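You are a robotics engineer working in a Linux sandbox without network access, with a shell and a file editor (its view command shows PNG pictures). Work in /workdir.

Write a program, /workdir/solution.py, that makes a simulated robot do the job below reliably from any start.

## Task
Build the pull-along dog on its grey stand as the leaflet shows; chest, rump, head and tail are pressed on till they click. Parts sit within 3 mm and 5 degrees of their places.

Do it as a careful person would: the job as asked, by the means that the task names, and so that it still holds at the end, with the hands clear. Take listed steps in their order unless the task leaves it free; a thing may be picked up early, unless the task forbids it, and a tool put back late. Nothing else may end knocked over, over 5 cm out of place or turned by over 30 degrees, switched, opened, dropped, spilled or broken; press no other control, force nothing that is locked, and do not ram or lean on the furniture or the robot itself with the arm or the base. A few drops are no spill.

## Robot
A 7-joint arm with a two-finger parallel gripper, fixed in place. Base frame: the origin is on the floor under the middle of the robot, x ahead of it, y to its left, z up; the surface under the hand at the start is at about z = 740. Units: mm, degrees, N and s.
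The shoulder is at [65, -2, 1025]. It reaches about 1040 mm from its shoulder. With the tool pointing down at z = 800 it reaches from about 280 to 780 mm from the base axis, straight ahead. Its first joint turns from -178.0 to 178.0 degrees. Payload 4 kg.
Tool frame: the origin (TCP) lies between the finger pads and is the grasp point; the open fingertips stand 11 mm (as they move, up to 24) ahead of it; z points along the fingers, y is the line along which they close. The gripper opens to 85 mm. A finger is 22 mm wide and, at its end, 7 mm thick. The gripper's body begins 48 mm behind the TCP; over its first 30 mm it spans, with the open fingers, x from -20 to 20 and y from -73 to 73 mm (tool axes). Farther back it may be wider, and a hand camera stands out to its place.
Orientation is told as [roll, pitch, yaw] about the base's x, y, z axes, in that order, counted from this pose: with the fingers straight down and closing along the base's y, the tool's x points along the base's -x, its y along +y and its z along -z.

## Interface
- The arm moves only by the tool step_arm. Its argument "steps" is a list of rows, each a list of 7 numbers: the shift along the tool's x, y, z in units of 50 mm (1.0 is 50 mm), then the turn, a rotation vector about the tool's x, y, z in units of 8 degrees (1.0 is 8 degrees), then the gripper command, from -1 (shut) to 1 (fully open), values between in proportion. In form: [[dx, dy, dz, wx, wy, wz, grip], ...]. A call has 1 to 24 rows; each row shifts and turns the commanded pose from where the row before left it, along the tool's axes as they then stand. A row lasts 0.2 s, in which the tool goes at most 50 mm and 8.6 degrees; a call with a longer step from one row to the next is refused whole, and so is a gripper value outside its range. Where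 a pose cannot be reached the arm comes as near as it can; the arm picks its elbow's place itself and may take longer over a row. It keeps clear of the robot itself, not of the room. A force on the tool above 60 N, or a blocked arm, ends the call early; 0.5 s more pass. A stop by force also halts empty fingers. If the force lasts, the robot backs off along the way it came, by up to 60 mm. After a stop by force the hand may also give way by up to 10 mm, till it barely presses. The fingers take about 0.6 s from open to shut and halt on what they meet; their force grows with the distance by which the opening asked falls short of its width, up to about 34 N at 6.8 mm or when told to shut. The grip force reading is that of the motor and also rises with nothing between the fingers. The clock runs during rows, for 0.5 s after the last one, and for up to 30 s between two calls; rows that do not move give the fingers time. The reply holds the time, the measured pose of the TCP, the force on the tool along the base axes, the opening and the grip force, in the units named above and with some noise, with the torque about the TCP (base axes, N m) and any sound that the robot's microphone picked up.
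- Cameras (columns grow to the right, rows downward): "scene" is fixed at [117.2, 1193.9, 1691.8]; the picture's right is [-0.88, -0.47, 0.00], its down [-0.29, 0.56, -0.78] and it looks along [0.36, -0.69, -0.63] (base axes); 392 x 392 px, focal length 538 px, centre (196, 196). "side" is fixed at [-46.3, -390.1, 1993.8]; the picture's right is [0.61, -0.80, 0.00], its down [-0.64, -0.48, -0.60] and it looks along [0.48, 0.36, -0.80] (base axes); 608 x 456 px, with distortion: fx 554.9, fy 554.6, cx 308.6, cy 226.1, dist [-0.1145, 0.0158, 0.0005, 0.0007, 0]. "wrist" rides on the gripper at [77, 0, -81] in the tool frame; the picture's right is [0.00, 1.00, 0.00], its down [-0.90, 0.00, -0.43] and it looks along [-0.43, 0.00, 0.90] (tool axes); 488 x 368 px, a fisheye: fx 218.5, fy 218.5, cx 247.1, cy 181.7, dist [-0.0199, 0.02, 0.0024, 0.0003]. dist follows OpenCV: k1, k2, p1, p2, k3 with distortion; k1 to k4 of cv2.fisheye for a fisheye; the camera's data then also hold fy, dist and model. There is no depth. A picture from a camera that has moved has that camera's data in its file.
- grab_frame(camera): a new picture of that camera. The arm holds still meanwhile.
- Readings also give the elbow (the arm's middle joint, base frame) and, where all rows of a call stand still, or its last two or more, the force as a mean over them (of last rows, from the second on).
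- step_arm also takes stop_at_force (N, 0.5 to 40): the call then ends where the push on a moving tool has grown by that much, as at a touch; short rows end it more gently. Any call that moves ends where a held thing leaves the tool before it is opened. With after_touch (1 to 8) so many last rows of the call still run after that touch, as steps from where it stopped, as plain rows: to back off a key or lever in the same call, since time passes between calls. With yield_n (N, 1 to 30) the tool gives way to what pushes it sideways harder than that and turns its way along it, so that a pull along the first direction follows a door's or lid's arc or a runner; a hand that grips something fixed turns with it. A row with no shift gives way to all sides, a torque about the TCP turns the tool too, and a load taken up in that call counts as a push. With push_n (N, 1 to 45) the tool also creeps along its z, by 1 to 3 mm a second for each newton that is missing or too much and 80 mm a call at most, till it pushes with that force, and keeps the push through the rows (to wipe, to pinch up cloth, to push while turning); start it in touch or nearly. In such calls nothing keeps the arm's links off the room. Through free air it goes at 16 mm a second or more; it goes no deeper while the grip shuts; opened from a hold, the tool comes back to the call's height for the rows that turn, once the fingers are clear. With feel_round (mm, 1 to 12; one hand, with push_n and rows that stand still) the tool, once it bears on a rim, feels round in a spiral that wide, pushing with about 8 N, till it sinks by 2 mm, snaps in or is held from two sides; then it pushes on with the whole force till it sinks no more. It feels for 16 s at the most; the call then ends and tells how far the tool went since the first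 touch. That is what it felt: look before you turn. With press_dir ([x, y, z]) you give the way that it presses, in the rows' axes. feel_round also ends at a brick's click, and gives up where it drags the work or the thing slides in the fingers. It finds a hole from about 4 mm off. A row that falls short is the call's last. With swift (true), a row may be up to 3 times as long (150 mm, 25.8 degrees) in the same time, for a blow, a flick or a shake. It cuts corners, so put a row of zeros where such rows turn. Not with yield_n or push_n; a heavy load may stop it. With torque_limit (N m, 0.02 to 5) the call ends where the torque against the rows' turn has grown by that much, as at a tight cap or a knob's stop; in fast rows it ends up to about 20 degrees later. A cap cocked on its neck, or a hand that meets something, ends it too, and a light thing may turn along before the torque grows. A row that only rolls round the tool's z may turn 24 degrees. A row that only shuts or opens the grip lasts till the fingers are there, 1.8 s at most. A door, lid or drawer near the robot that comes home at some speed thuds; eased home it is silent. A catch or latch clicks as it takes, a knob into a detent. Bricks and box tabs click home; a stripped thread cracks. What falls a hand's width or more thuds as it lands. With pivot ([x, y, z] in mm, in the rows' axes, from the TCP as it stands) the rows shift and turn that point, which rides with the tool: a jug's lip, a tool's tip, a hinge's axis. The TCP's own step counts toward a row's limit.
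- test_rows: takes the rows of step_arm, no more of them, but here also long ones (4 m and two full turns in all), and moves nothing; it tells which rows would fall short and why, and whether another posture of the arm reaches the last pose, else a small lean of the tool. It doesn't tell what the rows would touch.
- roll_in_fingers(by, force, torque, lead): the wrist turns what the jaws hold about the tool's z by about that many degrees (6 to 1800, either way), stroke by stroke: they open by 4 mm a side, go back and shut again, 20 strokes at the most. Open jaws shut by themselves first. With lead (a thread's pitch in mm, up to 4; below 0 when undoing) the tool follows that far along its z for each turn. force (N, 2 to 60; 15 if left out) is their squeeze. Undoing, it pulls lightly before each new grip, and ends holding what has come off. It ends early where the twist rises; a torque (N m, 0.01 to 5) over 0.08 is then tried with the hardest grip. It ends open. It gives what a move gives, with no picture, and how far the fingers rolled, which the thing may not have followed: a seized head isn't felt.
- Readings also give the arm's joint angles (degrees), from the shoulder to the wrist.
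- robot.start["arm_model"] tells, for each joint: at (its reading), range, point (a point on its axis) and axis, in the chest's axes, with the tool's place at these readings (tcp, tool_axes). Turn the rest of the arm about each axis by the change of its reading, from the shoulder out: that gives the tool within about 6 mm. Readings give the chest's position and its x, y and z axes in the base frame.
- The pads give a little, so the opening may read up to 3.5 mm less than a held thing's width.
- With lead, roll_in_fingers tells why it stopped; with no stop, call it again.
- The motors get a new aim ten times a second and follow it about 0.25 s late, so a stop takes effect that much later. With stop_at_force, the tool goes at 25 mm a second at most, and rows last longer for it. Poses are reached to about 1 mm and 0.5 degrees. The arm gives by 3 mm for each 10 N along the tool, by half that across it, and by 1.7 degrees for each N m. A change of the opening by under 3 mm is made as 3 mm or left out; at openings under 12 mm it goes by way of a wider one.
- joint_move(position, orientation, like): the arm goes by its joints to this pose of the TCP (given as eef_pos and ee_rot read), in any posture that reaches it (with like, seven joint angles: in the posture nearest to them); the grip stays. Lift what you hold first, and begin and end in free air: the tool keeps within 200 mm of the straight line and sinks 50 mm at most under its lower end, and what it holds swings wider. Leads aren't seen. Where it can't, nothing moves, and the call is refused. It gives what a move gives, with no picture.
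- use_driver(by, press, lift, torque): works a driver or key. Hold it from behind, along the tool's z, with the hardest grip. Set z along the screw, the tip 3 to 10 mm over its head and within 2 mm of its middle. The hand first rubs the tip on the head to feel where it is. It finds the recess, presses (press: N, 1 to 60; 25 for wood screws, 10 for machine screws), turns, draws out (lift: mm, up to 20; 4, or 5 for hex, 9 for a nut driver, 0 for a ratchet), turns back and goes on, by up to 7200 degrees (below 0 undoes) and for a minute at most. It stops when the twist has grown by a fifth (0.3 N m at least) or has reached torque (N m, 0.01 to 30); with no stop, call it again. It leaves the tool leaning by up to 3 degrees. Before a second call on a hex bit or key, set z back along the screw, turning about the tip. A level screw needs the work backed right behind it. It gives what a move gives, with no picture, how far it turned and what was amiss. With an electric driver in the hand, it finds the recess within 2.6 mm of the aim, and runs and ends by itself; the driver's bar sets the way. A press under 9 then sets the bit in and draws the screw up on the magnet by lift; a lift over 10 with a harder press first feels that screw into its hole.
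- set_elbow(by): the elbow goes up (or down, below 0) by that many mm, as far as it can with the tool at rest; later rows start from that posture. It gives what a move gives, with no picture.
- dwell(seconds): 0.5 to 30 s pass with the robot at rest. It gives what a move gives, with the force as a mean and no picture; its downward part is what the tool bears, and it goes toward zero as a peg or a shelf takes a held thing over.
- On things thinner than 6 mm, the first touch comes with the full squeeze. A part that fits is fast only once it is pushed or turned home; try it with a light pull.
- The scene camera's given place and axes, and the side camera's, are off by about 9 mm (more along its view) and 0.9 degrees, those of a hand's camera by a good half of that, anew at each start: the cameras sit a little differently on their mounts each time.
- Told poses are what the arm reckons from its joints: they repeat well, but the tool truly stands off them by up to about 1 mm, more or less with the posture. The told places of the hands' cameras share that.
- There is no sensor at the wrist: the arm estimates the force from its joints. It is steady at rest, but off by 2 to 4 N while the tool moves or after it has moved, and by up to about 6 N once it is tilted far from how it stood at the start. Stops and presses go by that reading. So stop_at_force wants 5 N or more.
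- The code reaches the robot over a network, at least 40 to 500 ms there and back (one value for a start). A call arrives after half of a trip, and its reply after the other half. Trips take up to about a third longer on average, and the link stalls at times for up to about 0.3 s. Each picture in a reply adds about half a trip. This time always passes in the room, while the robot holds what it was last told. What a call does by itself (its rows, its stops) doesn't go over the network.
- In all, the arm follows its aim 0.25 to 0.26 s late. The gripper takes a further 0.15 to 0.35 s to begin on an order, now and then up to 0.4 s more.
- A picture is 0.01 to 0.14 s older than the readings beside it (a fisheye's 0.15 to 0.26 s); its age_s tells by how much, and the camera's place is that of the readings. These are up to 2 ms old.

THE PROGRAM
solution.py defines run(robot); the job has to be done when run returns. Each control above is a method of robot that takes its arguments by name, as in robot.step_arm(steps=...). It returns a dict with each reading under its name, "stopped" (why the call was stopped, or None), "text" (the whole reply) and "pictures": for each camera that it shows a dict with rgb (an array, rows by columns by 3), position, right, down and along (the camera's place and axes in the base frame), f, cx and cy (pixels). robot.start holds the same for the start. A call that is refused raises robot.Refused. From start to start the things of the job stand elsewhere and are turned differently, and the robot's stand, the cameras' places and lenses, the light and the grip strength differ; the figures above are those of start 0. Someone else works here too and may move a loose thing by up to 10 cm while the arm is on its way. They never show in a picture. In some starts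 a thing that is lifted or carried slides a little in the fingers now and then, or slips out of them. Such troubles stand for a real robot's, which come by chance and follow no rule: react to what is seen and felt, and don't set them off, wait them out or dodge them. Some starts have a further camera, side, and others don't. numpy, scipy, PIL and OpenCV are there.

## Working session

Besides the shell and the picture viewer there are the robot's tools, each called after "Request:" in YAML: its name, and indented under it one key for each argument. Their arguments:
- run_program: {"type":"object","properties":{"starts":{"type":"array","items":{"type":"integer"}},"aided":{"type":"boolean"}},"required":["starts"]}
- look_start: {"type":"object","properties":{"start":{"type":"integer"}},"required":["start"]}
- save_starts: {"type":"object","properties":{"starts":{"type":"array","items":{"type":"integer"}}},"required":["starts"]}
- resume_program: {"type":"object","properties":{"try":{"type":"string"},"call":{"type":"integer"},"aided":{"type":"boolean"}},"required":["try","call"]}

Start 0 reads:
t: 0.0
eef_pos: [238.9, 392.4, 1051.2]
ee_rot: [-0.1, 0.0, 0.1]
force: [0.0, 0.0, 0.0]
ft_torque: [0.0, 0.0, 0.0]
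finger_gap: 85.2
gripper_force: 0.1
joint angles: [63.9, 17.3, -2.0, 84.9, 0.6, 78.0, 114.2]
elbow: [119.8, 110.2, 1426.9]
chest position: [0.0, 0.1, 1024.9]
chest axes: [[1.0, -0.0002, 0.0], [0.0002, 1.0, 0.0], [0.0, 0.0, 1.0]]
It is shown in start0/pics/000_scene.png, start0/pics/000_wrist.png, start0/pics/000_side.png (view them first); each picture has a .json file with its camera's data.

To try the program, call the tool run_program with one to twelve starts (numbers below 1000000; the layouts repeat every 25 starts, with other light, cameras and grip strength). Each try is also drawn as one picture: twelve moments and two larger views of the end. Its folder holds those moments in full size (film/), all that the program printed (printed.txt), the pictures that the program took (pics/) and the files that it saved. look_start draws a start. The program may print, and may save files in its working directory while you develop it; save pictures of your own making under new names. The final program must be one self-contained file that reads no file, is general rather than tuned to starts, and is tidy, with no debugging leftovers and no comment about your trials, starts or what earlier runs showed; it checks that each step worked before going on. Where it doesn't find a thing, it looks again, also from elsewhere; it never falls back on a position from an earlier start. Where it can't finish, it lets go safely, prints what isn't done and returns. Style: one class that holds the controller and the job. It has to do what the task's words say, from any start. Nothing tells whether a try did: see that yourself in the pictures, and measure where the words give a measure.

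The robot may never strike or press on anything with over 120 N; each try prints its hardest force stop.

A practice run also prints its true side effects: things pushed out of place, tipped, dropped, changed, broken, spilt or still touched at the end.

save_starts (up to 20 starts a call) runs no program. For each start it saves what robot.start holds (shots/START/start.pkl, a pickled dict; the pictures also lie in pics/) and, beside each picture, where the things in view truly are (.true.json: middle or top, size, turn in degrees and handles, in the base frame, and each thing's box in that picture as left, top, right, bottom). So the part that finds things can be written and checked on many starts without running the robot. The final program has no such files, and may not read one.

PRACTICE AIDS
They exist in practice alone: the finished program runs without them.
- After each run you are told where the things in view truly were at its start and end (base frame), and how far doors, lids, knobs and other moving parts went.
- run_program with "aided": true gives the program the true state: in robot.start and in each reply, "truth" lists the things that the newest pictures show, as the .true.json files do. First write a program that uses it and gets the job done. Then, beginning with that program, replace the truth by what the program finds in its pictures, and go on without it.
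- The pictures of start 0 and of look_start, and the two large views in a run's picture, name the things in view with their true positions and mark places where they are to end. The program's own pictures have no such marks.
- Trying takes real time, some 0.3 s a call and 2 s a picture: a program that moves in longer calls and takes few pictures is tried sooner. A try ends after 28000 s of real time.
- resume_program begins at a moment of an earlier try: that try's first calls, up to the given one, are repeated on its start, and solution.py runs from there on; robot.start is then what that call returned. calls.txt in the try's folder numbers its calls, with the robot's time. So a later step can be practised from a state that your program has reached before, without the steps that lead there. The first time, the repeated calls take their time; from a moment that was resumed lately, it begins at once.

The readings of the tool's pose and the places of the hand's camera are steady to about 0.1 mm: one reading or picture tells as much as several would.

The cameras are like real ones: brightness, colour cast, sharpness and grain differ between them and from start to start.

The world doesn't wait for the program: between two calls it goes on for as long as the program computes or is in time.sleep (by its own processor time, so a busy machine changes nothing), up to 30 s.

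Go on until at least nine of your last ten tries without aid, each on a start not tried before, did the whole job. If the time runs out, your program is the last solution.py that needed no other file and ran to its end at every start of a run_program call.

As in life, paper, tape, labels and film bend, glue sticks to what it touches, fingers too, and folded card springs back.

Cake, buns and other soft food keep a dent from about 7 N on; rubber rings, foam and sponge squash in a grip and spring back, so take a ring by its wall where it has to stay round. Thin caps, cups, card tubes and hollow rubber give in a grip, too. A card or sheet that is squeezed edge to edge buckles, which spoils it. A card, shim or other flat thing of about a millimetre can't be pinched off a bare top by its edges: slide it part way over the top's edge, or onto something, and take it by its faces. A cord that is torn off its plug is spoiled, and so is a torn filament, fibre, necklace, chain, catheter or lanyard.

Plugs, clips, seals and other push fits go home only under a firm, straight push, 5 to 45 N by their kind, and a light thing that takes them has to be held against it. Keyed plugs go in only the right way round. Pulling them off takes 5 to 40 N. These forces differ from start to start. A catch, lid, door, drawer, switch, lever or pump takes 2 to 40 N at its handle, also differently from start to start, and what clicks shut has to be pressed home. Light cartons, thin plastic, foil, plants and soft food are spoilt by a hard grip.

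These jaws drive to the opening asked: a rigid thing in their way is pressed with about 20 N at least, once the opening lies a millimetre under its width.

```bash
cd /workdir; ls -laR . | head -50; cat start0/pics/*.json; nproc; free -g; python3 -V
```

```text
.:
total 16
drwxr-xr-x  4 agent agent 4096 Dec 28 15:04 .
drwxr-xr-x 22 root  root  4096 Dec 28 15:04 ..
drwxr-xr-x  2 agent agent 4096 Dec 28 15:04 pics
drwxr-xr-x  3 agent agent 4096 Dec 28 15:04 start0

./pics:
total 8
drwxr-xr-x 2 agent agent 4096 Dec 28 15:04 .
drwxr-xr-x 4 agent agent 4096 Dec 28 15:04 ..

./start0:
total 12
drwxr-xr-x 3 agent agent 4096 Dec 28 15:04 .
drwxr-xr-x 4 agent agent 4096 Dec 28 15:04 ..
drwxr-xr-x 2 agent agent 4096 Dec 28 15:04 pics

./start0/pics:
total 932
drwxr-xr-x 2 agent agent   4096 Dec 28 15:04 .
drwxr-xr-x 3 agent agent   4096 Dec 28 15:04 ..
-rw-r--r-- 1 agent agent    196 Jan  1  1970 000_scene.json
-rw-r--r-- 1 agent agent 271287 Jan  1  1970 000_scene.png
-rw-r--r-- 1 agent agent    274 Jan  1  1970 000_side.json
-rw-r--r-- 1 agent agent 432156 Jan  1  1970 000_side.png
-rw-r--r-- 1 agent agent    269 Jan  1  1970 000_wrist.json
-rw-r--r-- 1 agent agent 221906 Jan  1  1970 000_wrist.png
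{"position": [117.2, 1193.9, 1691.8], "right": [-0.8834, -0.4687, 0.0], "down": [-0.2944, 0.555, -0.778], "along": [0.3646, -0.6873, -0.6282], "f": 538.5, "cx": 196.0, "cy": 196.0, "age_s": 0.025}{"position": [-46.3, -390.1, 1993.8], "right": [0.6051, -0.7962, 0.0], "down": [-0.6362, -0.4835, -0.6013], "along": [0.4787, 0.3638, -0.799], "f": 554.9, "cx": 308.6, "cy": 226.1, "fy": 554.6, "dist": [-0.1145, 0.0158, 0.0005, 0.0007, 0], "model": "radial", "age_s": 0.024}{"position": [162.5, 391.8, 1132.6], "right": [-0.0007, 1.0, -0.0018], "down": [0.9027, 0.0014, 0.4302], "along": [0.4302, -0.0013, -0.9027], "f": 218.5, "cx": 247.1, "cy": 181.7, "fy": 218.5, "dist": [-0.0199, 0.02, 0.0024, 0.0003], "model": "fisheye", "age_s": 0.202}2
               total        used        free      shared  buff/cache   available
Mem:               3           0           3           0           0           3
Swap:              0           0           0
Python 3.13.15
```

View /workdir/start0/pics/000_scene.png

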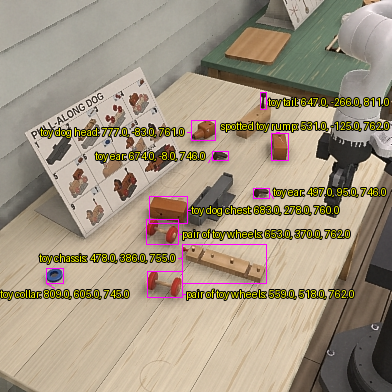

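View /workdir/start0/pics/000_wrist.png

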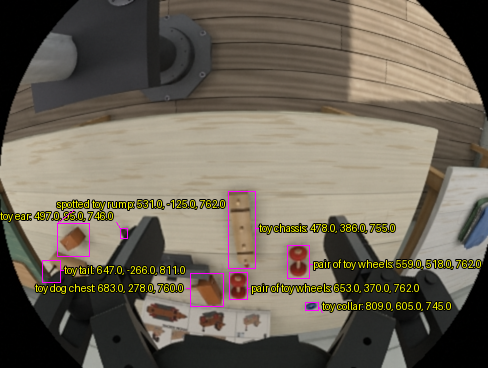

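View /workdir/start0/pics/000_side.png

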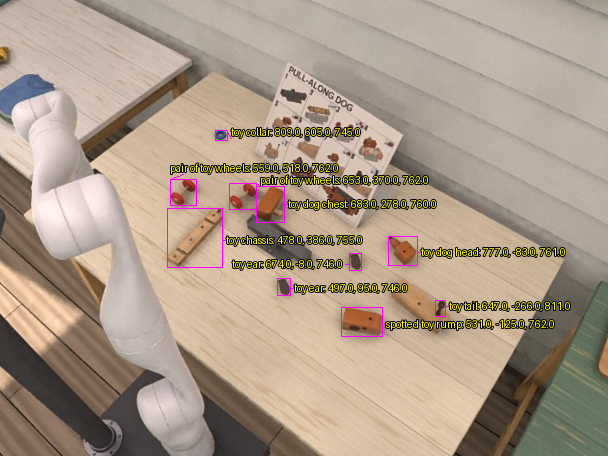

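Request:
save_starts:
  starts: [0,1,2,3,4,5,6,7,8,9,10,11,12,13,14,15,16,17,18,19]

```text
shots/0: start.pkl, pics/000_scene.true.json, pics/000_wrist.true.json, pics/000_side.true.json
shots/1: start.pkl, pics/000_scene.true.json, pics/000_wrist.true.json, pics/000_side.true.json
shots/2: start.pkl, pics/000_scene.true.json, pics/000_wrist.true.json, pics/000_side.true.json
shots/3: start.pkl, pics/000_scene.true.json, pics/000_wrist.true.json, pics/000_side.true.json
shots/4: start.pkl, pics/000_scene.true.json, pics/000_wrist.true.json, pics/000_side.true.json
shots/5: start.pkl, pics/000_scene.true.json, pics/000_wrist.true.json, pics/000_side.true.json
shots/6: start.pkl, pics/000_scene.true.json, pics/000_wrist.true.json, pics/000_side.true.json
shots/7: start.pkl, pics/000_scene.true.json, pics/000_wrist.true.json, pics/000_side.true.json
shots/8: start.pkl, pics/000_scene.true.json, pics/000_wrist.true.json, pics/000_side.true.json
shots/9: start.pkl, pics/000_scene.true.json, pics/000_wrist.true.json, pics/000_side.true.json
shots/10: start.pkl, pics/000_scene.true.json, pics/000_wrist.true.json, pics/000_side.true.json
shots/11: start.pkl, pics/000_scene.true.json, pics/000_wrist.true.json, pics/000_side.true.json
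shots/12: start.pkl, pics/000_scene.true.json, pics/000_wrist.true.json, pics/000_side.true.json
shots/13: start.pkl, pics/000_scene.true.json, pics/000_wrist.true.json, pics/000_side.true.json
shots/14: start.pkl, pics/000_scene.true.json, pics/000_wrist.true.json, pics/000_side.true.json
shots/15: start.pkl, pics/000_scene.true.json, pics/000_wrist.true.json, pics/000_side.true.json
shots/16: start.pkl, pics/000_scene.true.json, pics/000_wrist.true.json, pics/000_side.true.json
shots/17: start.pkl, pics/000_scene.true.json, pics/000_wrist.true.json, pics/000_side.true.json
shots/18: start.pkl, pics/000_scene.true.json, pics/000_wrist.true.json, pics/000_side.true.json
shots/19: start.pkl, pics/000_scene.true.json, pics/000_wrist.true.json, pics/000_side.true.json
```

Request:
look_start:
  start: 1

```text
t: 0.0
eef_pos: [438.2, 139.3, 1068.8]
ee_rot: [0.0, 0.0, 0.0]
force: [0.0, 0.0, 0.0]
ft_torque: [0.0, 0.0, 0.0]
finger_gap: 85.3
gripper_force: 0.0
joint angles: [-22.7, 23.7, -63.5, 86.1, 21.1, 83.4, 138.7]
elbow: [207.3, -71.0, 1412.2]
chest position: [0.0, -0.0, 1024.7]
chest axes: [[1.0, -0.0002, 0.0], [0.0002, 1.0, 0.0], [0.0, 0.0, 1.0]]
pictures: runs/002_start1/pics/000_scene.png, runs/002_start1/pics/000_wrist.png, runs/002_start1/pics/000_side.png
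```

```bash
cd /workdir; ls -R shots/0; cat shots/0/pics/000_side.true.json; echo; python3 -c "
import pickle
d=pickle.load(open('shots/0/start.pkl','rb'))
for k,v in d.items():
    if k!='pictures': print(k,v)
    else:
        for c,p in v.items(): print(c,{a:(b if a!='rgb' else b.shape) for a,b in p.items()})
"; python3 -c "import cv2,scipy,numpy;print(cv2.__version__,scipy.__version__,numpy.__version__)"; pip list 2>/dev/null; which gcc g++ cc
```

```text
shots/0:
pics
start.pkl

shots/0/pics:
000_scene.json
000_scene.png
000_scene.true.json
000_side.json
000_side.png
000_side.true.json
000_wrist.json
000_wrist.png
000_wrist.true.json
{"time_s": 0.0, "things": [{"name": "toy chassis", "centre": [478.0, 386.0, 755.0], "size": [208.0, 40.0, 30.0], "yaw": -175.0, "tilt": 0, "foot_top_z": [740.0, 770.0], "box": [167, 208, 222, 267]}, {"name": "pair of toy wheels", "centre": [653.0, 370.0, 762.0], "size": [44.0, 44.0, 70.0], "yaw": -91.0, "tilt": 90, "foot_top_z": [737.0, 787.0], "box": [229, 183, 256, 209]}, {"name": "pair of toy wheels", "centre": [559.0, 518.0, 762.0], "size": [44.0, 44.0, 70.0], "yaw": -81.0, "tilt": 90, "foot_top_z": [737.0, 787.0], "box": [170, 179, 196, 205]}, {"name": "toy collar", "centre": [809.0, 605.0, 745.0], "size": [38.0, 38.0, 10.0], "yaw": 159.0, "tilt": 0, "foot_top_z": [740.0, 750.0], "box": [215, 130, 227, 140]}, {"name": "toy ear", "centre": [497.0, 95.0, 746.0], "size": [26.0, 22.0, 44.0], "yaw": -30.0, "tilt": 62, "foot_top_z": [726.0, 766.0], "box": [277, 278, 290, 295]}, {"name": "toy ear", "centre": [674.0, -8.0, 746.0], "size": [26.0, 22.0, 44.0], "yaw": -39.0, "tilt": 62, "foot_top_z": [726.0, 766.0], "box": [349, 253, 361, 270]}, {"name": "toy dog chest", "centre": [683.0, 278.0, 760.0], "size": [94.0, 40.0, 70.0], "yaw": 13.0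, "tilt": 90, "foot_top_z": [740.0, 780.0], "box": [256, 186, 284, 222]}, {"name": "spotted toy rump", "centre": [531.0, -125.0, 762.0], "size": [94.0, 40.0, 44.0], "yaw": -64.0, "tilt": 0, "foot_top_z": [740.0, 784.0], "box": [341, 307, 382, 336]}, {"name": "toy dog head", "centre": [777.0, -83.0, 761.0], "size": [87.0, 40.0, 42.0], "yaw": -108.0, "tilt": 0, "foot_top_z": [740.0, 782.0], "box": [388, 236, 417, 265]}, {"name": "toy tail", "centre": [647.0, -266.0, 811.0], "size": [18.0, 18.0, 66.0], "yaw": -98.0, "tilt": 0, "foot_top_z": [778.0, 844.0], "box": [435, 300, 445, 316]}]}
stopped None
text t: 0.0
eef_pos: [238.9, 392.4, 1051.2]
ee_rot: [-0.1, 0.0, 0.1]
force: [0.0, 0.0, 0.0]
ft_torque: [0.0, 0.0, 0.0]
finger_gap: 85.2
gripper_force: 0.1
joint angles: [63.9, 17.3, -2.0, 84.9, 0.6, 78.0, 114.2]
elbow: [119.8, 110.2, 1426.9]
chest position: [0.0, 0.1, 1024.9]
chest axes: [[1.0, -0.0002, 0.0], [0.0002, 1.0, 0.0], [0.0, 0.0, 1.0]]
t 0.0
eef_pos [238.9, 392.4, 1051.2]
ee_rot [-0.1, 0.0, 0.1]
force [0.0, 0.0, 0.0]
ft_torque [0.0, 0.0, 0.0]
finger_gap 85.2
gripper_force 0.1
joint angles [63.9, 17.3, -2.0, 84.9, 0.6, 78.0, 114.2]
elbow [119.8, 110.2, 1426.9]
chest position [0.0, 0.1, 1024.9]
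chest axes [[1.0, -0.0002, 0.0], [0.0002, 1.0, 0.0], [0.0, 0.0, 1.0]]
scene {'position': array([ 117.2, 1193.9, 1691.8]), 'right': array([-0.8834, -0.4687,  0.    ]), 'down': array([-0.2944,  0.555 , -0.778 ]), 'along': array([ 0.3646, -0.6873, -0.6282]), 'f': 538.5, 'cx': 196.0, 'cy': 196.0, 'age_s': 0.025, 'rgb': (392, 392, 3)}
wrist {'position': array([ 162.5,  391.8, 1132.6]), 'right': array([-7.0e-04,  1.0e+00, -1.8e-03]), 'down': array([0.9027, 0.0014, 0.4302]), 'along': array([ 0.4302, -0.0013, -0.9027]), 'f': 218.5, 'cx': 247.1, 'cy': 181.7, 'fy': 218.5, 'dist': array([-0.0199,  0.02  ,  0.0024,  0.0003]), 'model': 'fisheye', 'age_s': 0.202, 'rgb': (368, 488, 3)}
side {'position': array([ -46.3, -390.1, 1993.8]), 'right': array([ 0.6051, -0.7962,  0.    ]), 'down': array([-0.6362, -0.4835, -0.6013]), 'along': array([ 0.4787,  0.3638, -0.799 ]), 'f': 554.9, 'cx': 308.6, 'cy': 226.1, 'fy': 554.6, 'dist': array([-0.1145,  0.0158,  0.0005,  0.0007,  0.    ]), 'model': 'radial', 'age_s': 0.024, 'rgb': (456, 608, 3)}
arm_model {'at': [63.87, 17.27, -2.02, 84.87, 0.65, 77.95, 114.18], 'range': [[-175.0, 175.0], [-126.0, 126.0], [-175.0, 175.0], [2.0, 145.0], [-175.0, 175.0], [-117.0, 117.0], [-175.0, 175.0]], 'point': [[60.0, 0.0, -128.4], [64.8, -2.4, 0.0], [98.1, 50.9, 200.9], [119.7, 109.6, 401.9], [197.0, 298.3, 358.1], [239.1, 392.9, 335.9], [239.0, 392.7, 168.4]], 'axis': [[0.0, 0.0, 1.0], [-0.8978, 0.4403, 0.0], [-0.1307, -0.2666, -0.9549], [-0.9121, 0.4099, 0.0104], [-0.3988, -0.8926, 0.2102], [-0.9131, 0.4078, -0.0006], [0.0001, 0.0015, 1.0]], 'slides': [False, False, False, False, False, False, False], 'tcp': [238.9, 392.5, 26.4], 'tool_axes': [[-1.0, -0.0021, 0.0001], [-0.0021, 1.0, -0.0015], [-0.0001, -0.0015, -1.0]]}
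4.12.0 1.16.1 2.3.5which: no gcc in (/usr/local/sbin:/usr/local/bin:/usr/sbin:/usr/bin:/sbin:/bin)
which: no g++ in (/usr/local/sbin:/usr/local/bin:/usr/sbin:/usr/bin:/sbin:/bin)
which: no cc in (/usr/local/sbin:/usr/local/bin:/usr/sbin:/usr/bin:/sbin:/bin)
```

Request:
save_starts:
  starts: [20,21,22,23,24,25,26,27,28,29,30,31,32,33,34,35,36,37,38,39]

```text
shots/20: start.pkl, pics/000_scene.true.json, pics/000_wrist.true.json, pics/000_side.true.json
shots/21: start.pkl, pics/000_scene.true.json, pics/000_wrist.true.json, pics/000_side.true.json
shots/22: start.pkl, pics/000_scene.true.json, pics/000_wrist.true.json, pics/000_side.true.json
shots/23: start.pkl, pics/000_scene.true.json, pics/000_wrist.true.json, pics/000_side.true.json
shots/24: start.pkl, pics/000_scene.true.json, pics/000_wrist.true.json, pics/000_side.true.json
shots/25: start.pkl, pics/000_scene.true.json, pics/000_wrist.true.json, pics/000_side.true.json
shots/26: start.pkl, pics/000_scene.true.json, pics/000_wrist.true.json, pics/000_side.true.json
shots/27: start.pkl, pics/000_scene.true.json, pics/000_wrist.true.json, pics/000_side.true.json
shots/28: start.pkl, pics/000_scene.true.json, pics/000_wrist.true.json, pics/000_side.true.json
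shots/29: start.pkl, pics/000_scene.true.json, pics/000_wrist.true.json, pics/000_side.true.json
shots/30: start.pkl, pics/000_scene.true.json, pics/000_wrist.true.json, pics/000_side.true.json
shots/31: start.pkl, pics/000_scene.true.json, pics/000_wrist.true.json, pics/000_side.true.json
shots/32: start.pkl, pics/000_scene.true.json, pics/000_wrist.true.json, pics/000_side.true.json
shots/33: start.pkl, pics/000_scene.true.json, pics/000_wrist.true.json, pics/000_side.true.json
shots/34: start.pkl, pics/000_scene.true.json, pics/000_wrist.true.json, pics/000_side.true.json
shots/35: start.pkl, pics/000_scene.true.json, pics/000_wrist.true.json, pics/000_side.true.json
shots/36: start.pkl, pics/000_scene.true.json, pics/000_wrist.true.json, pics/000_side.true.json
shots/37: start.pkl, pics/000_scene.true.json, pics/000_wrist.true.json, pics/000_side.true.json
shots/38: start.pkl, pics/000_scene.true.json, pics/000_wrist.true.json, pics/000_side.true.json
shots/39: start.pkl, pics/000_scene.true.json, pics/000_wrist.true.json, pics/000_side.true.json
```

View /workdir/runs/002_start1/pics/000_side.png

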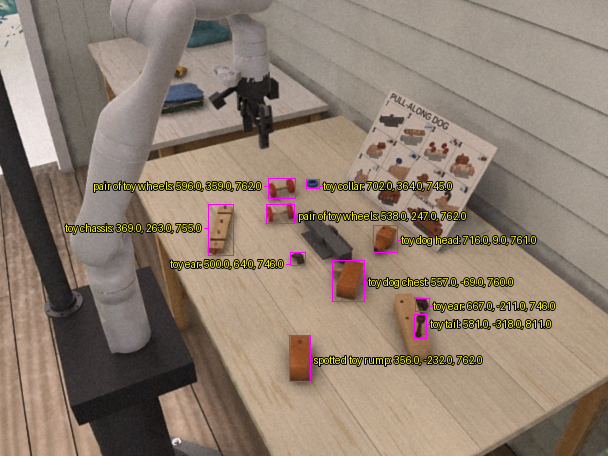

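```bash
cd /workdir; mkdir -p dev; cat > dev/tab.py <<'E'
import json,glob,pickle
for s in range(40):
    T={}
    for f in glob.glob(f'shots/{s}/pics/*.true.json'):
        for t in json.load(open(f))['things']:
            T[(t['name'],tuple(t['centre']))]=t
    d=pickle.load(open(f'shots/{s}/start.pkl','rb'))
    print('START',s,d['eef_pos'],d['ee_rot'],d['chest position'],[ (k,d[k]['rgb'].shape[:2],d[k]['f']) for k in ('scene','side','wrist') if k in d])
    if s<26:
      for k in sorted(T):
        t=T[k]; print('   ',t['name'][-12:].ljust(12),[int(x) for x in t['centre']],[int(x) for x in t['size']],t['yaw'],t['tilt'],{a:b for a,b in t.items() if a not in('name','centre','size','yaw','tilt','foot_top_z','box')} or '')
E
python3 dev/tab.py
```

```text
START 0 [238.9, 392.4, 1051.2] [-0.1, 0.0, 0.1] [0.0, 0.1, 1024.9] []
    f toy wheels [559, 518, 762] [44, 44, 70] -81.0 90 
    f toy wheels [653, 370, 762] [44, 44, 70] -91.0 90 
    ted toy rump [531, -125, 762] [94, 40, 44] -64.0 0 
    toy chassis  [478, 386, 755] [208, 40, 30] -175.0 0 
    toy collar   [809, 605, 745] [38, 38, 10] 159.0 0 
    oy dog chest [683, 278, 760] [94, 40, 70] 13.0 90 
    toy dog head [777, -83, 761] [87, 40, 42] -108.0 0 
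    toy ear      [497, 95, 746] [26, 22, 44] -30.0 62 
    toy ear      [674, -8, 746] [26, 22, 44] -39.0 62 
    toy tail     [647, -266, 811] [18, 18, 66] -98.0 0 
START 1 [438.2, 139.3, 1068.8] [0.0, 0.0, 0.0] [0.0, -0.0, 1024.7] []
    f toy wheels [538, 247, 762] [44, 44, 70] -102.0 90 
    f toy wheels [596, 359, 762] [44, 44, 70] -93.0 90 
    ted toy rump [356, -232, 762] [94, 40, 44] 62.0 0 
    toy chassis  [369, 263, 755] [208, 40, 30] 61.0 0 
    toy collar   [702, 364, 745] [38, 38, 10] -94.0 0 
    oy dog chest [557, -69, 760] [94, 40, 70] -135.0 90 
    toy dog head [716, 9, 761] [87, 40, 42] 29.0 0 
    toy ear      [500, 64, 746] [26, 22, 44] 177.0 62 
    toy ear      [667, -211, 746] [26, 22, 44] -153.0 62 
    toy tail     [581, -318, 811] [18, 18, 66] -112.0 0 
START 2 [528.0, 127.2, 1076.1] [0.0, 0.1, -0.1] [0.0, 0.0, 1024.8] []
    f toy wheels [683, 379, 762] [44, 44, 70] -114.0 90 
    f toy wheels [710, 198, 762] [44, 44, 70] -74.0 90 
    peg block    [640, -172, 765] [150, 40, 50] -72.0 0 
    ted toy rump [418, -108, 762] [94, 40, 44] -88.0 0 
    toy chassis  [491, 364, 755] [208, 40, 30] -138.0 0 
    toy collar   [487, 546, 745] [38, 38, 10] 9.0 0 
    oy dog chest [744, -63, 760] [94, 40, 70] -106.0 90 
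    toy dog head [656, 11, 761] [87, 40, 42] 57.0 0 
    toy ear      [558, -363, 746] [26, 22, 44] 14.0 62 
    toy ear      [586, -52, 746] [26, 22, 44] -125.0 64 
    toy tail     [656, -219, 811] [18, 18, 66] -72.0 0 
START 3 [436.6, 143.3, 1090.4] [-0.1, 0.0, -0.1] [-0.0, 0.1, 1024.9] []
    f toy wheels [675, 270, 762] [44, 44, 70] -89.0 90 
    f toy wheels [678, 342, 762] [44, 44, 70] -90.0 90 
    ted toy rump [454, -216, 762] [94, 40, 44] -117.0 0 
    toy chassis  [483, 288, 755] [208, 40, 30] 167.0 0 
    toy collar   [552, 414, 745] [38, 38, 10] 143.0 0 
    oy dog chest [644, -11, 760] [94, 40, 70] -175.0 90 
    toy dog head [777, -212, 761] [87, 40, 42] 120.0 0 
    toy ear      [507, -57, 746] [26, 22, 44] 85.0 62 
    toy ear      [664, 68, 746] [26, 22, 44] -175.0 62 
    toy tail     [587, -267, 811] [18, 18, 66] -116.0 0 
START 4 [528.2, -128.1, 1005.6] [0.0, 0.0, 0.0] [0.1, -0.1, 1024.7] []
    f toy wheels [612, 389, 762] [44, 44, 70] -57.0 90 
    f toy wheels [639, 279, 762] [44, 44, 70] -91.0 90 
    peg block    [621, -152, 765] [150, 40, 50] -122.0 0 
    ted toy rump [454, -279, 762] [94, 40, 44] -167.0 0 
    toy chassis  [670, 525, 755] [208, 40, 30] 29.0 0 
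    toy collar   [661, 184, 745] [38, 38, 10] 58.0 0 
    oy dog chest [447, 119, 760] [94, 40, 70] -118.0 90 
    toy dog head [883, -161, 761] [87, 40, 42] 141.0 0 
    toy ear      [698, 21, 746] [26, 22, 44] -55.0 62 
    toy ear      [754, -24, 746] [26, 22, 44] -57.0 62 
    toy tail     [594, -195, 811] [18, 18, 66] -122.0 0 
START 5 [216.2, 405.2, 1010.8] [0.0, 0.0, 0.1] [0.1, -0.0, 1024.7] []
    f toy wheels [567, 365, 762] [44, 44, 70] -51.0 90 
    f toy wheels [697, 323, 762] [44, 44, 70] -60.0 90 
    ted toy rump [751, -36, 762] [94, 40, 44] 63.0 0 
    toy chassis  [511, 540, 755] [208, 40, 30] -116.0 0 
    toy collar   [377, 222, 745] [38, 38, 10] -146.0 0 
    oy dog chest [739, -196, 760] [94, 40, 70] 81.0 90 
    toy dog head [476, 73, 761] [87, 40, 42] -85.0 0 
    toy ear      [606, 43, 746] [26, 22, 44] 136.0 62 
    toy ear      [666, 194, 746] [26, 22, 44] -43.0 64 
    toy tail     [661, -243, 811] [18, 18, 66] -82.0 0 
START 6 [447.3, 104.4, 1082.1] [0.0, 0.0, 0.0] [0.0, -0.1, 1024.8] []
    f toy wheels [603, 116, 762] [44, 44, 70] -109.0 90 
    f toy wheels [682, 252, 762] [44, 44, 70] -88.0 90 
    ted toy rump [451, -358, 762] [94, 40, 44] -94.0 0 
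    toy chassis  [438, 330, 755] [208, 40, 30] -92.0 0 
    toy collar   [834, 369, 745] [38, 38, 10] -88.0 0 
    oy dog chest [483, 104, 760] [94, 40, 70] -46.0 90 
    toy dog head [626, -154, 761] [87, 40, 42] 43.0 0 
    toy ear      [575, -446, 746] [26, 22, 44] -110.0 62 
    toy ear      [764, -354, 746] [26, 22, 44] -33.0 62 
    toy tail     [618, -377, 811] [18, 18, 66] -73.0 0 
START 7 [367.0, 327.3, 1009.1] [0.0, -0.1, 0.0] [-0.1, 0.1, 1024.9] []
    f toy wheels [552, 298, 762] [44, 44, 70] -78.0 90 
    f toy wheels [671, 349, 762] [44, 44, 70] -105.0 90 
    ted toy rump [484, -261, 762] [94, 40, 44] -141.0 0 
    toy chassis  [412, 169, 755] [208, 40, 30] -123.0 0 
    toy collar   [484, 445, 745] [38, 38, 10] -157.0 0 
    oy dog chest [500, -52, 760] [94, 40, 70] -70.0 90 
    toy dog head [874, -308, 761] [87, 40, 42] 85.0 0 
    toy ear      [678, -15, 746] [26, 22, 44] 35.0 62 
    toy ear      [753, -110, 746] [26, 22, 44] 58.0 62 
    toy tail     [704, -279, 811] [18, 18, 66] -66.0 0 
START 8 [362.3, -283.4, 1019.5] [0.0, 0.0, -0.1] [0.0, 0.2, 1024.9] []
    f toy wheels [667, 361, 762] [44, 44, 70] -104.0 90 
    f toy wheels [721, 206, 762] [44, 44, 70] -108.0 90 
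    peg block    [623, -248, 765] [150, 40, 50] -68.0 0 
    ted toy rump [409, -132, 762] [94, 40, 44] 78.0 0 
    toy chassis  [491, 215, 755] [208, 40, 30] -49.0 0 
    toy collar   [557, 354, 745] [38, 38, 10] -24.0 0 
    oy dog chest [394, -292, 760] [94, 40, 70] -131.0 90 
    toy dog head [636, -100, 761] [87, 40, 42] -84.0 0 
    toy ear      [548, 18, 746] [26, 22, 44] 141.0 62 
    toy ear      [622, -413, 746] [26, 22, 44] 133.0 62 
    toy tail     [641, -295, 811] [18, 18, 66] -68.0 0 
START 9 [554.2, -32.8, 995.5] [0.0, 0.0, 0.0] [0.1, 0.2, 1024.8] []
    f toy wheels [649, 421, 762] [44, 44, 70] -98.0 90 
    f toy wheels [656, 199, 762] [44, 44, 70] -96.0 90 
    peg block    [632, -321, 765] [150, 40, 50] -116.0 0 
     dog leaflet [861, 117, 873] [420, 193, 265] -88.0 0 
    ted toy rump [405, -251, 762] [94, 40, 44] 72.0 0 
    toy chassis  [521, 280, 755] [208, 40, 30] 75.0 0 
    toy collar   [518, 545, 745] [38, 38, 10] 156.0 0 
    oy dog chest [500, -48, 760] [94, 40, 70] -83.0 90 
    toy dog head [509, 103, 761] [87, 40, 42] 131.0 0 
    toy ear      [700, -177, 746] [26, 22, 44] -117.0 62 
    toy ear      [751, -184, 746] [26, 22, 44] -101.0 64 
    toy tail     [610, -366, 811] [18, 18, 66] -116.0 0 
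START 10 [515.9, -150.0, 1032.1] [-0.1, 0.0, 0.0] [-0.1, 0.0, 1024.8] []
    f toy wheels [676, 342, 762] [44, 44, 70] -93.0 90 
    f toy wheels [754, 437, 762] [44, 44, 70] -100.0 90 
    peg block    [824, -220, 765] [150, 40, 50] -73.0 0 
    ted toy rump [723, 42, 762] [94, 40, 44] 2.0 0 
    toy chassis  [517, 514, 755] [208, 40, 30] 74.0 0 
    toy collar   [436, 323, 745] [38, 38, 10] -83.0 0 
    oy dog chest [589, -278, 760] [94, 40, 70] -2.0 90 
    toy dog head [775, 131, 761] [87, 40, 42] 135.0 0 
    toy ear      [554, -118, 746] [26, 22, 44] 1.0 62 
    toy ear      [700, -110, 746] [26, 22, 44] 102.0 62 
    toy tail     [838, -268, 811] [18, 18, 66] -73.0 0 
START 11 [454.8, -66.6, 1039.3] [0.0, 0.0, 0.0] [0.1, -0.1, 1024.8] []
    f toy wheels [639, 233, 762] [44, 44, 70] -93.0 90 
    f toy wheels [743, 308, 762] [44, 44, 70] -91.0 90 
    ted toy rump [542, -196, 762] [94, 40, 44] 136.0 0 
    toy chassis  [418, 97, 755] [208, 40, 30] -173.0 0 
    toy collar   [647, 307, 745] [38, 38, 10] -11.0 0 
    oy dog chest [725, 0, 760] [94, 40, 70] -122.0 90 
    toy dog head [655, -136, 761] [87, 40, 42] -106.0 0 
    toy ear      [518, -67, 746] [26, 22, 44] -124.0 62 
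    toy ear      [599, -390, 746] [26, 22, 44] -102.0 62 
    toy tail     [775, -305, 811] [18, 18, 66] -116.0 0 
START 12 [532.8, -109.0, 991.0] [0.0, 0.0, 0.0] [0.1, -0.0, 1025.0] []
    f toy wheels [654, 252, 762] [44, 44, 70] -93.0 90 
    f toy wheels [749, 303, 762] [44, 44, 70] -88.0 90 
    peg block    [697, -243, 765] [150, 40, 50] -103.0 0 
     dog leaflet [915, -54, 873] [420, 193, 265] -75.0 0 
    ted toy rump [654, -105, 762] [94, 40, 44] 90.0 0 
    toy chassis  [604, 393, 755] [208, 40, 30] -176.0 0 
    toy collar   [704, 472, 745] [38, 38, 10] 21.0 0 
    oy dog chest [467, -64, 760] [94, 40, 70] -2.0 90 
    toy dog head [513, 81, 761] [87, 40, 42] -93.0 0 
    toy ear      [643, -411, 746] [26, 22, 44] -166.0 62 
    toy ear      [788, -365, 746] [26, 22, 44] -94.0 62 
    toy tail     [687, -292, 811] [18, 18, 66] -103.0 0 
START 13 [356.7, 241.3, 1064.9] [0.0, -0.1, -0.1] [0.1, 0.1, 1024.7] []
    f toy wheels [556, 436, 762] [44, 44, 70] -60.0 90 
    f toy wheels [599, 318, 762] [44, 44, 70] -114.0 90 
    ted toy rump [377, -227, 762] [94, 40, 44] -179.0 0 
    toy chassis  [401, 219, 755] [208, 40, 30] 173.0 0 
    toy collar   [415, 289, 745] [38, 38, 10] 7.0 0 
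    oy dog chest [498, 91, 760] [94, 40, 70] 121.0 90 
    toy dog head [651, -14, 761] [87, 40, 42] -59.0 0 
    toy ear      [475, -126, 746] [26, 22, 44] -113.0 62 
    toy ear      [506, -286, 746] [26, 22, 44] 136.0 62 
    toy tail     [793, -249, 811] [18, 18, 66] -84.0 0 
START 14 [490.6, 12.5, 1086.1] [-0.3, -0.1, 0.2] [-0.1, -0.1, 1024.8] []
    f toy wheels [567, 189, 762] [44, 44, 70] -80.0 90 
    f toy wheels [722, 222, 762] [44, 44, 70] -92.0 90 
    ted toy rump [447, -219, 762] [94, 40, 44] -169.0 0 
    toy chassis  [438, 150, 755] [208, 40, 30] 89.0 0 
    toy collar   [743, 320, 745] [38, 38, 10] -130.0 0 
    oy dog chest [768, -453, 760] [94, 40, 70] 82.0 90 
    toy dog head [581, -135, 761] [87, 40, 42] 168.0 0 
    toy ear      [553, 8, 747] [26, 22, 44] 154.0 74 
    toy ear      [740, -262, 746] [26, 22, 44] 174.0 62 
    toy tail     [570, -425, 811] [18, 18, 66] -99.0 0 
START 15 [420.5, 186.4, 1037.2] [0.1, -0.1, 0.1] [0.1, 0.1, 1024.6] []
    f toy wheels [642, 245, 762] [44, 44, 70] -119.0 90 
    f toy wheels [711, 158, 762] [44, 44, 70] -98.0 90 
    ted toy rump [699, -387, 762] [94, 40, 44] 107.0 0 
    toy chassis  [552, 455, 755] [208, 40, 30] 91.0 0 
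    toy collar   [542, 242, 745] [38, 38, 10] -105.0 0 
    oy dog chest [394, -226, 760] [94, 40, 70] -146.0 90 
    toy dog head [626, -163, 761] [87, 40, 42] -6.0 0 
    toy ear      [681, 23, 767] [26, 22, 44] 27.0 7 
    toy ear      [756, -156, 746] [26, 22, 44] -23.0 62 
    toy tail     [790, -367, 811] [18, 18, 66] -84.0 0 
START 16 [395.8, 233.7, 1099.2] [-0.1, 0.0, 0.0] [-0.1, -0.0, 1025.0] []
    f toy wheels [607, 326, 762] [44, 44, 70] -89.0 90 
    f toy wheels [664, 468, 762] [44, 44, 70] -78.0 90 
    ted toy rump [511, 189, 762] [94, 40, 44] 75.0 0 
    toy chassis  [403, 407, 755] [208, 40, 30] -63.0 0 
    toy collar   [723, 282, 745] [38, 38, 10] 159.0 0 
    oy dog chest [545, 32, 760] [94, 40, 70] 147.0 90 
    toy dog head [743, 28, 761] [87, 40, 42] 28.0 0 
    toy ear      [540, -114, 746] [26, 22, 44] -11.0 64 
    toy ear      [601, -196, 746] [26, 22, 44] 139.0 62 
    toy tail     [751, -184, 811] [18, 18, 66] -106.0 0 
START 17 [503.5, -189.7, 1040.0] [0.0, 0.0, 0.0] [-0.1, -0.2, 1024.8] []
    f toy wheels [590, 363, 762] [44, 44, 70] -97.0 90 
    f toy wheels [726, 137, 762] [44, 44, 70] -77.0 90 
    peg block    [714, -342, 765] [150, 40, 50] -115.0 0 
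    ted toy rump [490, -313, 762] [94, 40, 44] -28.0 0 
    toy chassis  [487, 219, 755] [208, 40, 30] 173.0 0 
    toy collar   [563, 452, 745] [38, 38, 10] -129.0 0 
    oy dog chest [486, -184, 760] [94, 40, 70] 131.0 90 
    toy dog head [466, 85, 761] [87, 40, 42] -2.0 0 
    toy ear      [453, -38, 746] [26, 22, 44] -164.0 62 
    toy ear      [650, -173, 746] [26, 22, 44] -105.0 62 
    toy tail     [693, -388, 811] [18, 18, 66] -115.0 0 
START 18 [444.7, 312.1, 1041.2] [0.0, 0.0, 0.0] [-0.0, -0.0, 1024.8] []
    f toy wheels [616, 330, 762] [44, 44, 70] -76.0 90 
    f toy wheels [673, 251, 762] [44, 44, 70] -97.0 90 
    ted toy rump [506, -106, 762] [94, 40, 44] 169.0 0 
    toy chassis  [453, 376, 755] [208, 40, 30] 50.0 0 
    toy collar   [755, 548, 745] [38, 38, 10] 156.0 0 
    oy dog chest [546, 209, 760] [94, 40, 70] 53.0 90 
    toy dog head [729, 14, 761] [87, 40, 42] -82.0 0 
    toy ear      [667, 26, 746] [26, 22, 44] -82.0 64 
    toy ear      [726, -315, 746] [26, 22, 44] 131.0 62 
    toy tail     [559, -340, 811] [18, 18, 66] -77.0 0 
START 19 [280.1, -364.8, 1035.6] [0.0, 0.0, 0.0] [0.1, 0.0, 1024.8] []
    f toy wheels [701, -111, 762] [44, 44, 70] -63.0 90 
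    f toy wheels [718, 95, 762] [44, 44, 70] -59.0 90 
    ted toy rump [480, -330, 762] [94, 40, 44] -39.0 0 
    toy chassis  [454, -102, 755] [208, 40, 30] 72.0 0 
    toy collar   [636, 225, 745] [38, 38, 10] 47.0 0 
    oy dog chest [525, -473, 760] [94, 40, 70] 173.0 90 
    toy dog head [728, -259, 761] [87, 40, 42] -36.0 0 
    toy ear      [584, -263, 768] [26, 22, 44] -82.0 1 
    toy ear      [626, -506, 746] [26, 22, 44] -71.0 62 
    toy tail     [759, -506, 811] [18, 18, 66] -93.0 0 
START 20 [446.0, -111.4, 1084.7] [0.0, 0.0, -0.2] [-0.0, -0.1, 1025.0] []
    f toy wheels [574, 364, 762] [44, 44, 70] -57.0 90 
    f toy wheels [672, 195, 762] [44, 44, 70] -104.0 90 
    peg block    [580, -341, 765] [150, 40, 50] -103.0 0 
    ted toy rump [601, -132, 762] [94, 40, 44] -6.0 0 
    toy chassis  [426, 272, 755] [208, 40, 30] 133.0 0 
    toy collar   [735, 98, 745] [38, 38, 10] 31.0 0 
    oy dog chest [731, -209, 760] [94, 40, 70] -116.0 90 
    toy dog head [489, 24, 761] [87, 40, 42] 17.0 0 
    toy ear      [674, -60, 746] [26, 22, 44] 162.0 64 
    toy ear      [730, -440, 746] [26, 22, 44] -154.0 62 
    toy tail     [569, -389, 811] [18, 18, 66] -103.0 0 
START 21 [458.3, 35.0, 1056.0] [0.0, 0.0, 0.0] [-0.1, 0.1, 1025.0] []
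    f toy wheels [571, 389, 762] [44, 44, 70] -53.0 90 
    f toy wheels [671, 405, 762] [44, 44, 70] -69.0 90 
    peg block    [619, -194, 765] [150, 40, 50] -55.0 0 
    ted toy rump [715, 30, 762] [94, 40, 44] -43.0 0 
    toy chassis  [370, 311, 755] [208, 40, 30] -110.0 0 
    toy collar   [799, 368, 745] [38, 38, 10] -25.0 0 
    oy dog chest [466, -213, 760] [94, 40, 70] -61.0 90 
    toy dog head [693, 200, 761] [87, 40, 42] -57.0 0 
    toy ear      [714, -105, 746] [26, 22, 44] 94.0 62 
    toy ear      [759, -201, 746] [26, 22, 44] 158.0 62 
    toy tail     [648, -235, 811] [18, 18, 66] -55.0 0 
START 22 [396.3, -305.5, 996.4] [0.0, 0.0, -0.1] [0.2, -0.0, 1024.8] []
    f toy wheels [801, 106, 762] [44, 44, 70] -93.0 90 
    f toy wheels [817, 207, 762] [44, 44, 70] -99.0 90 
    peg block    [728, -384, 765] [150, 40, 50] -124.0 0 
    ted toy rump [633, -256, 762] [94, 40, 44] -21.0 0 
    toy chassis  [485, 108, 755] [208, 40, 30] -155.0 0 
    toy collar   [698, 284, 745] [38, 38, 10] -159.0 0 
    oy dog chest [748, -11, 760] [94, 40, 70] -141.0 90 
    toy dog head [527, -69, 761] [87, 40, 42] -9.0 0 
    toy ear      [582, -370, 746] [26, 22, 44] 141.0 62 
    toy ear      [708, -130, 746] [26, 22, 44] -95.0 64 
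    toy tail     [699, -425, 811] [18, 18, 66] -124.0 0 
START 23 [541.7, 45.7, 1015.1] [0.0, 0.0, 0.0] [-0.1, 0.0, 1024.9] []
    f toy wheels [638, 249, 762] [44, 44, 70] -90.0 90 
    f toy wheels [669, 330, 762] [44, 44, 70] -118.0 90 
     dog leaflet [910, 91, 873] [420, 193, 265] -93.0 0 
    ted toy rump [585, -320, 762] [94, 40, 44] -85.0 0 
    toy chassis  [393, 302, 755] [208, 40, 30] -108.0 0 
    toy collar   [723, 168, 745] [38, 38, 10] 135.0 0 
    oy dog chest [729, -12, 760] [94, 40, 70] -136.0 90 
    toy dog head [536, -81, 761] [87, 40, 42] -151.0 0 
    toy ear      [510, -200, 746] [26, 22, 44] -130.0 62 
    toy ear      [665, -150, 746] [26, 22, 44] -72.0 62 
    toy tail     [716, -352, 811] [18, 18, 66] -99.0 0 
START 24 [478.5, -257.1, 1034.6] [0.0, 0.1, 0.0] [-0.1, -0.1, 1024.9] []
    f toy wheels [671, 329, 762] [44, 44, 70] -120.0 90 
    f toy wheels [785, 402, 762] [44, 44, 70] -102.0 90 
    peg block    [751, -186, 765] [150, 40, 50] -74.0 0 
    ted toy rump [443, 62, 762] [94, 40, 44] 156.0 0 
    toy chassis  [426, 216, 755] [208, 40, 30] 38.0 0 
    toy collar   [707, 592, 745] [38, 38, 10] 94.0 0 
    oy dog chest [608, -107, 760] [94, 40, 70] -122.0 90 
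    toy dog head [740, 199, 761] [87, 40, 42] -35.0 0 
    toy ear      [750, 89, 746] [26, 22, 44] -162.0 62 
    toy ear      [765, -46, 746] [26, 22, 44] 33.0 62 
    toy tail     [764, -234, 811] [18, 18, 66] -74.0 0 
START 25 [458.5, 23.9, 1092.9] [0.1, 0.0, -0.2] [0.0, 0.0, 1024.8] []
    f toy wheels [559, 518, 762] [44, 44, 70] -81.0 90 
    f toy wheels [653, 370, 762] [44, 44, 70] -91.0 90 
    ted toy rump [531, -125, 762] [94, 40, 44] -64.0 0 
    toy chassis  [478, 386, 755] [208, 40, 30] -175.0 0 
    toy collar   [809, 605, 745] [38, 38, 10] 159.0 0 
    oy dog chest [683, 278, 760] [94, 40, 70] 13.0 90 
    toy dog head [777, -83, 761] [87, 40, 42] -108.0 0 
    toy ear      [497, 95, 746] [26, 22, 44] -30.0 62 
    toy ear      [674, -8, 746] [26, 22, 44] -39.0 62 
    toy tail     [647, -266, 811] [18, 18, 66] -98.0 0 
START 26 [502.0, 168.7, 1027.1] [-0.1, 0.1, -0.1] [-0.2, -0.1, 1024.8] []
START 27 [455.6, 61.6, 1085.0] [0.0, 0.0, 0.0] [0.0, -0.1, 1024.8] []
START 28 [365.3, -279.2, 1077.8] [0.0, 0.0, -0.1] [0.1, 0.1, 1024.6] []
START 29 [425.6, -175.7, 1081.1] [0.0, 0.0, 0.0] [0.1, 0.1, 1024.8] []
START 30 [408.1, 186.6, 1080.9] [-0.1, -0.1, 0.3] [-0.1, 0.1, 1024.8] []
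START 31 [473.6, 266.9, 1007.7] [0.1, -0.1, 0.0] [-0.0, -0.2, 1024.8] []
START 32 [440.0, 203.1, 1010.4] [0.1, 0.0, 0.0] [0.0, 0.0, 1024.7] []
START 33 [473.8, -150.5, 1068.7] [0.0, 0.0, 0.0] [-0.1, -0.1, 1024.7] []
START 34 [448.8, 100.8, 1077.4] [0.0, 0.0, 0.0] [0.0, -0.2, 1025.0] []
START 35 [466.1, -64.5, 1098.4] [0.0, 0.0, 0.0] [-0.0, 0.2, 1024.8] []
START 36 [540.3, -58.0, 998.9] [0.0, 0.0, -0.1] [0.1, 0.0, 1024.8] []
START 37 [298.6, 349.2, 1096.5] [0.0, 0.0, 0.0] [0.2, 0.4, 1024.8] []
START 38 [353.2, 294.4, 1046.9] [0.0, 0.0, 0.0] [0.0, 0.2, 1024.8] []
START 39 [386.2, 169.5, 1043.9] [0.0, 0.2, -0.1] [0.1, -0.1, 1024.8] []
```

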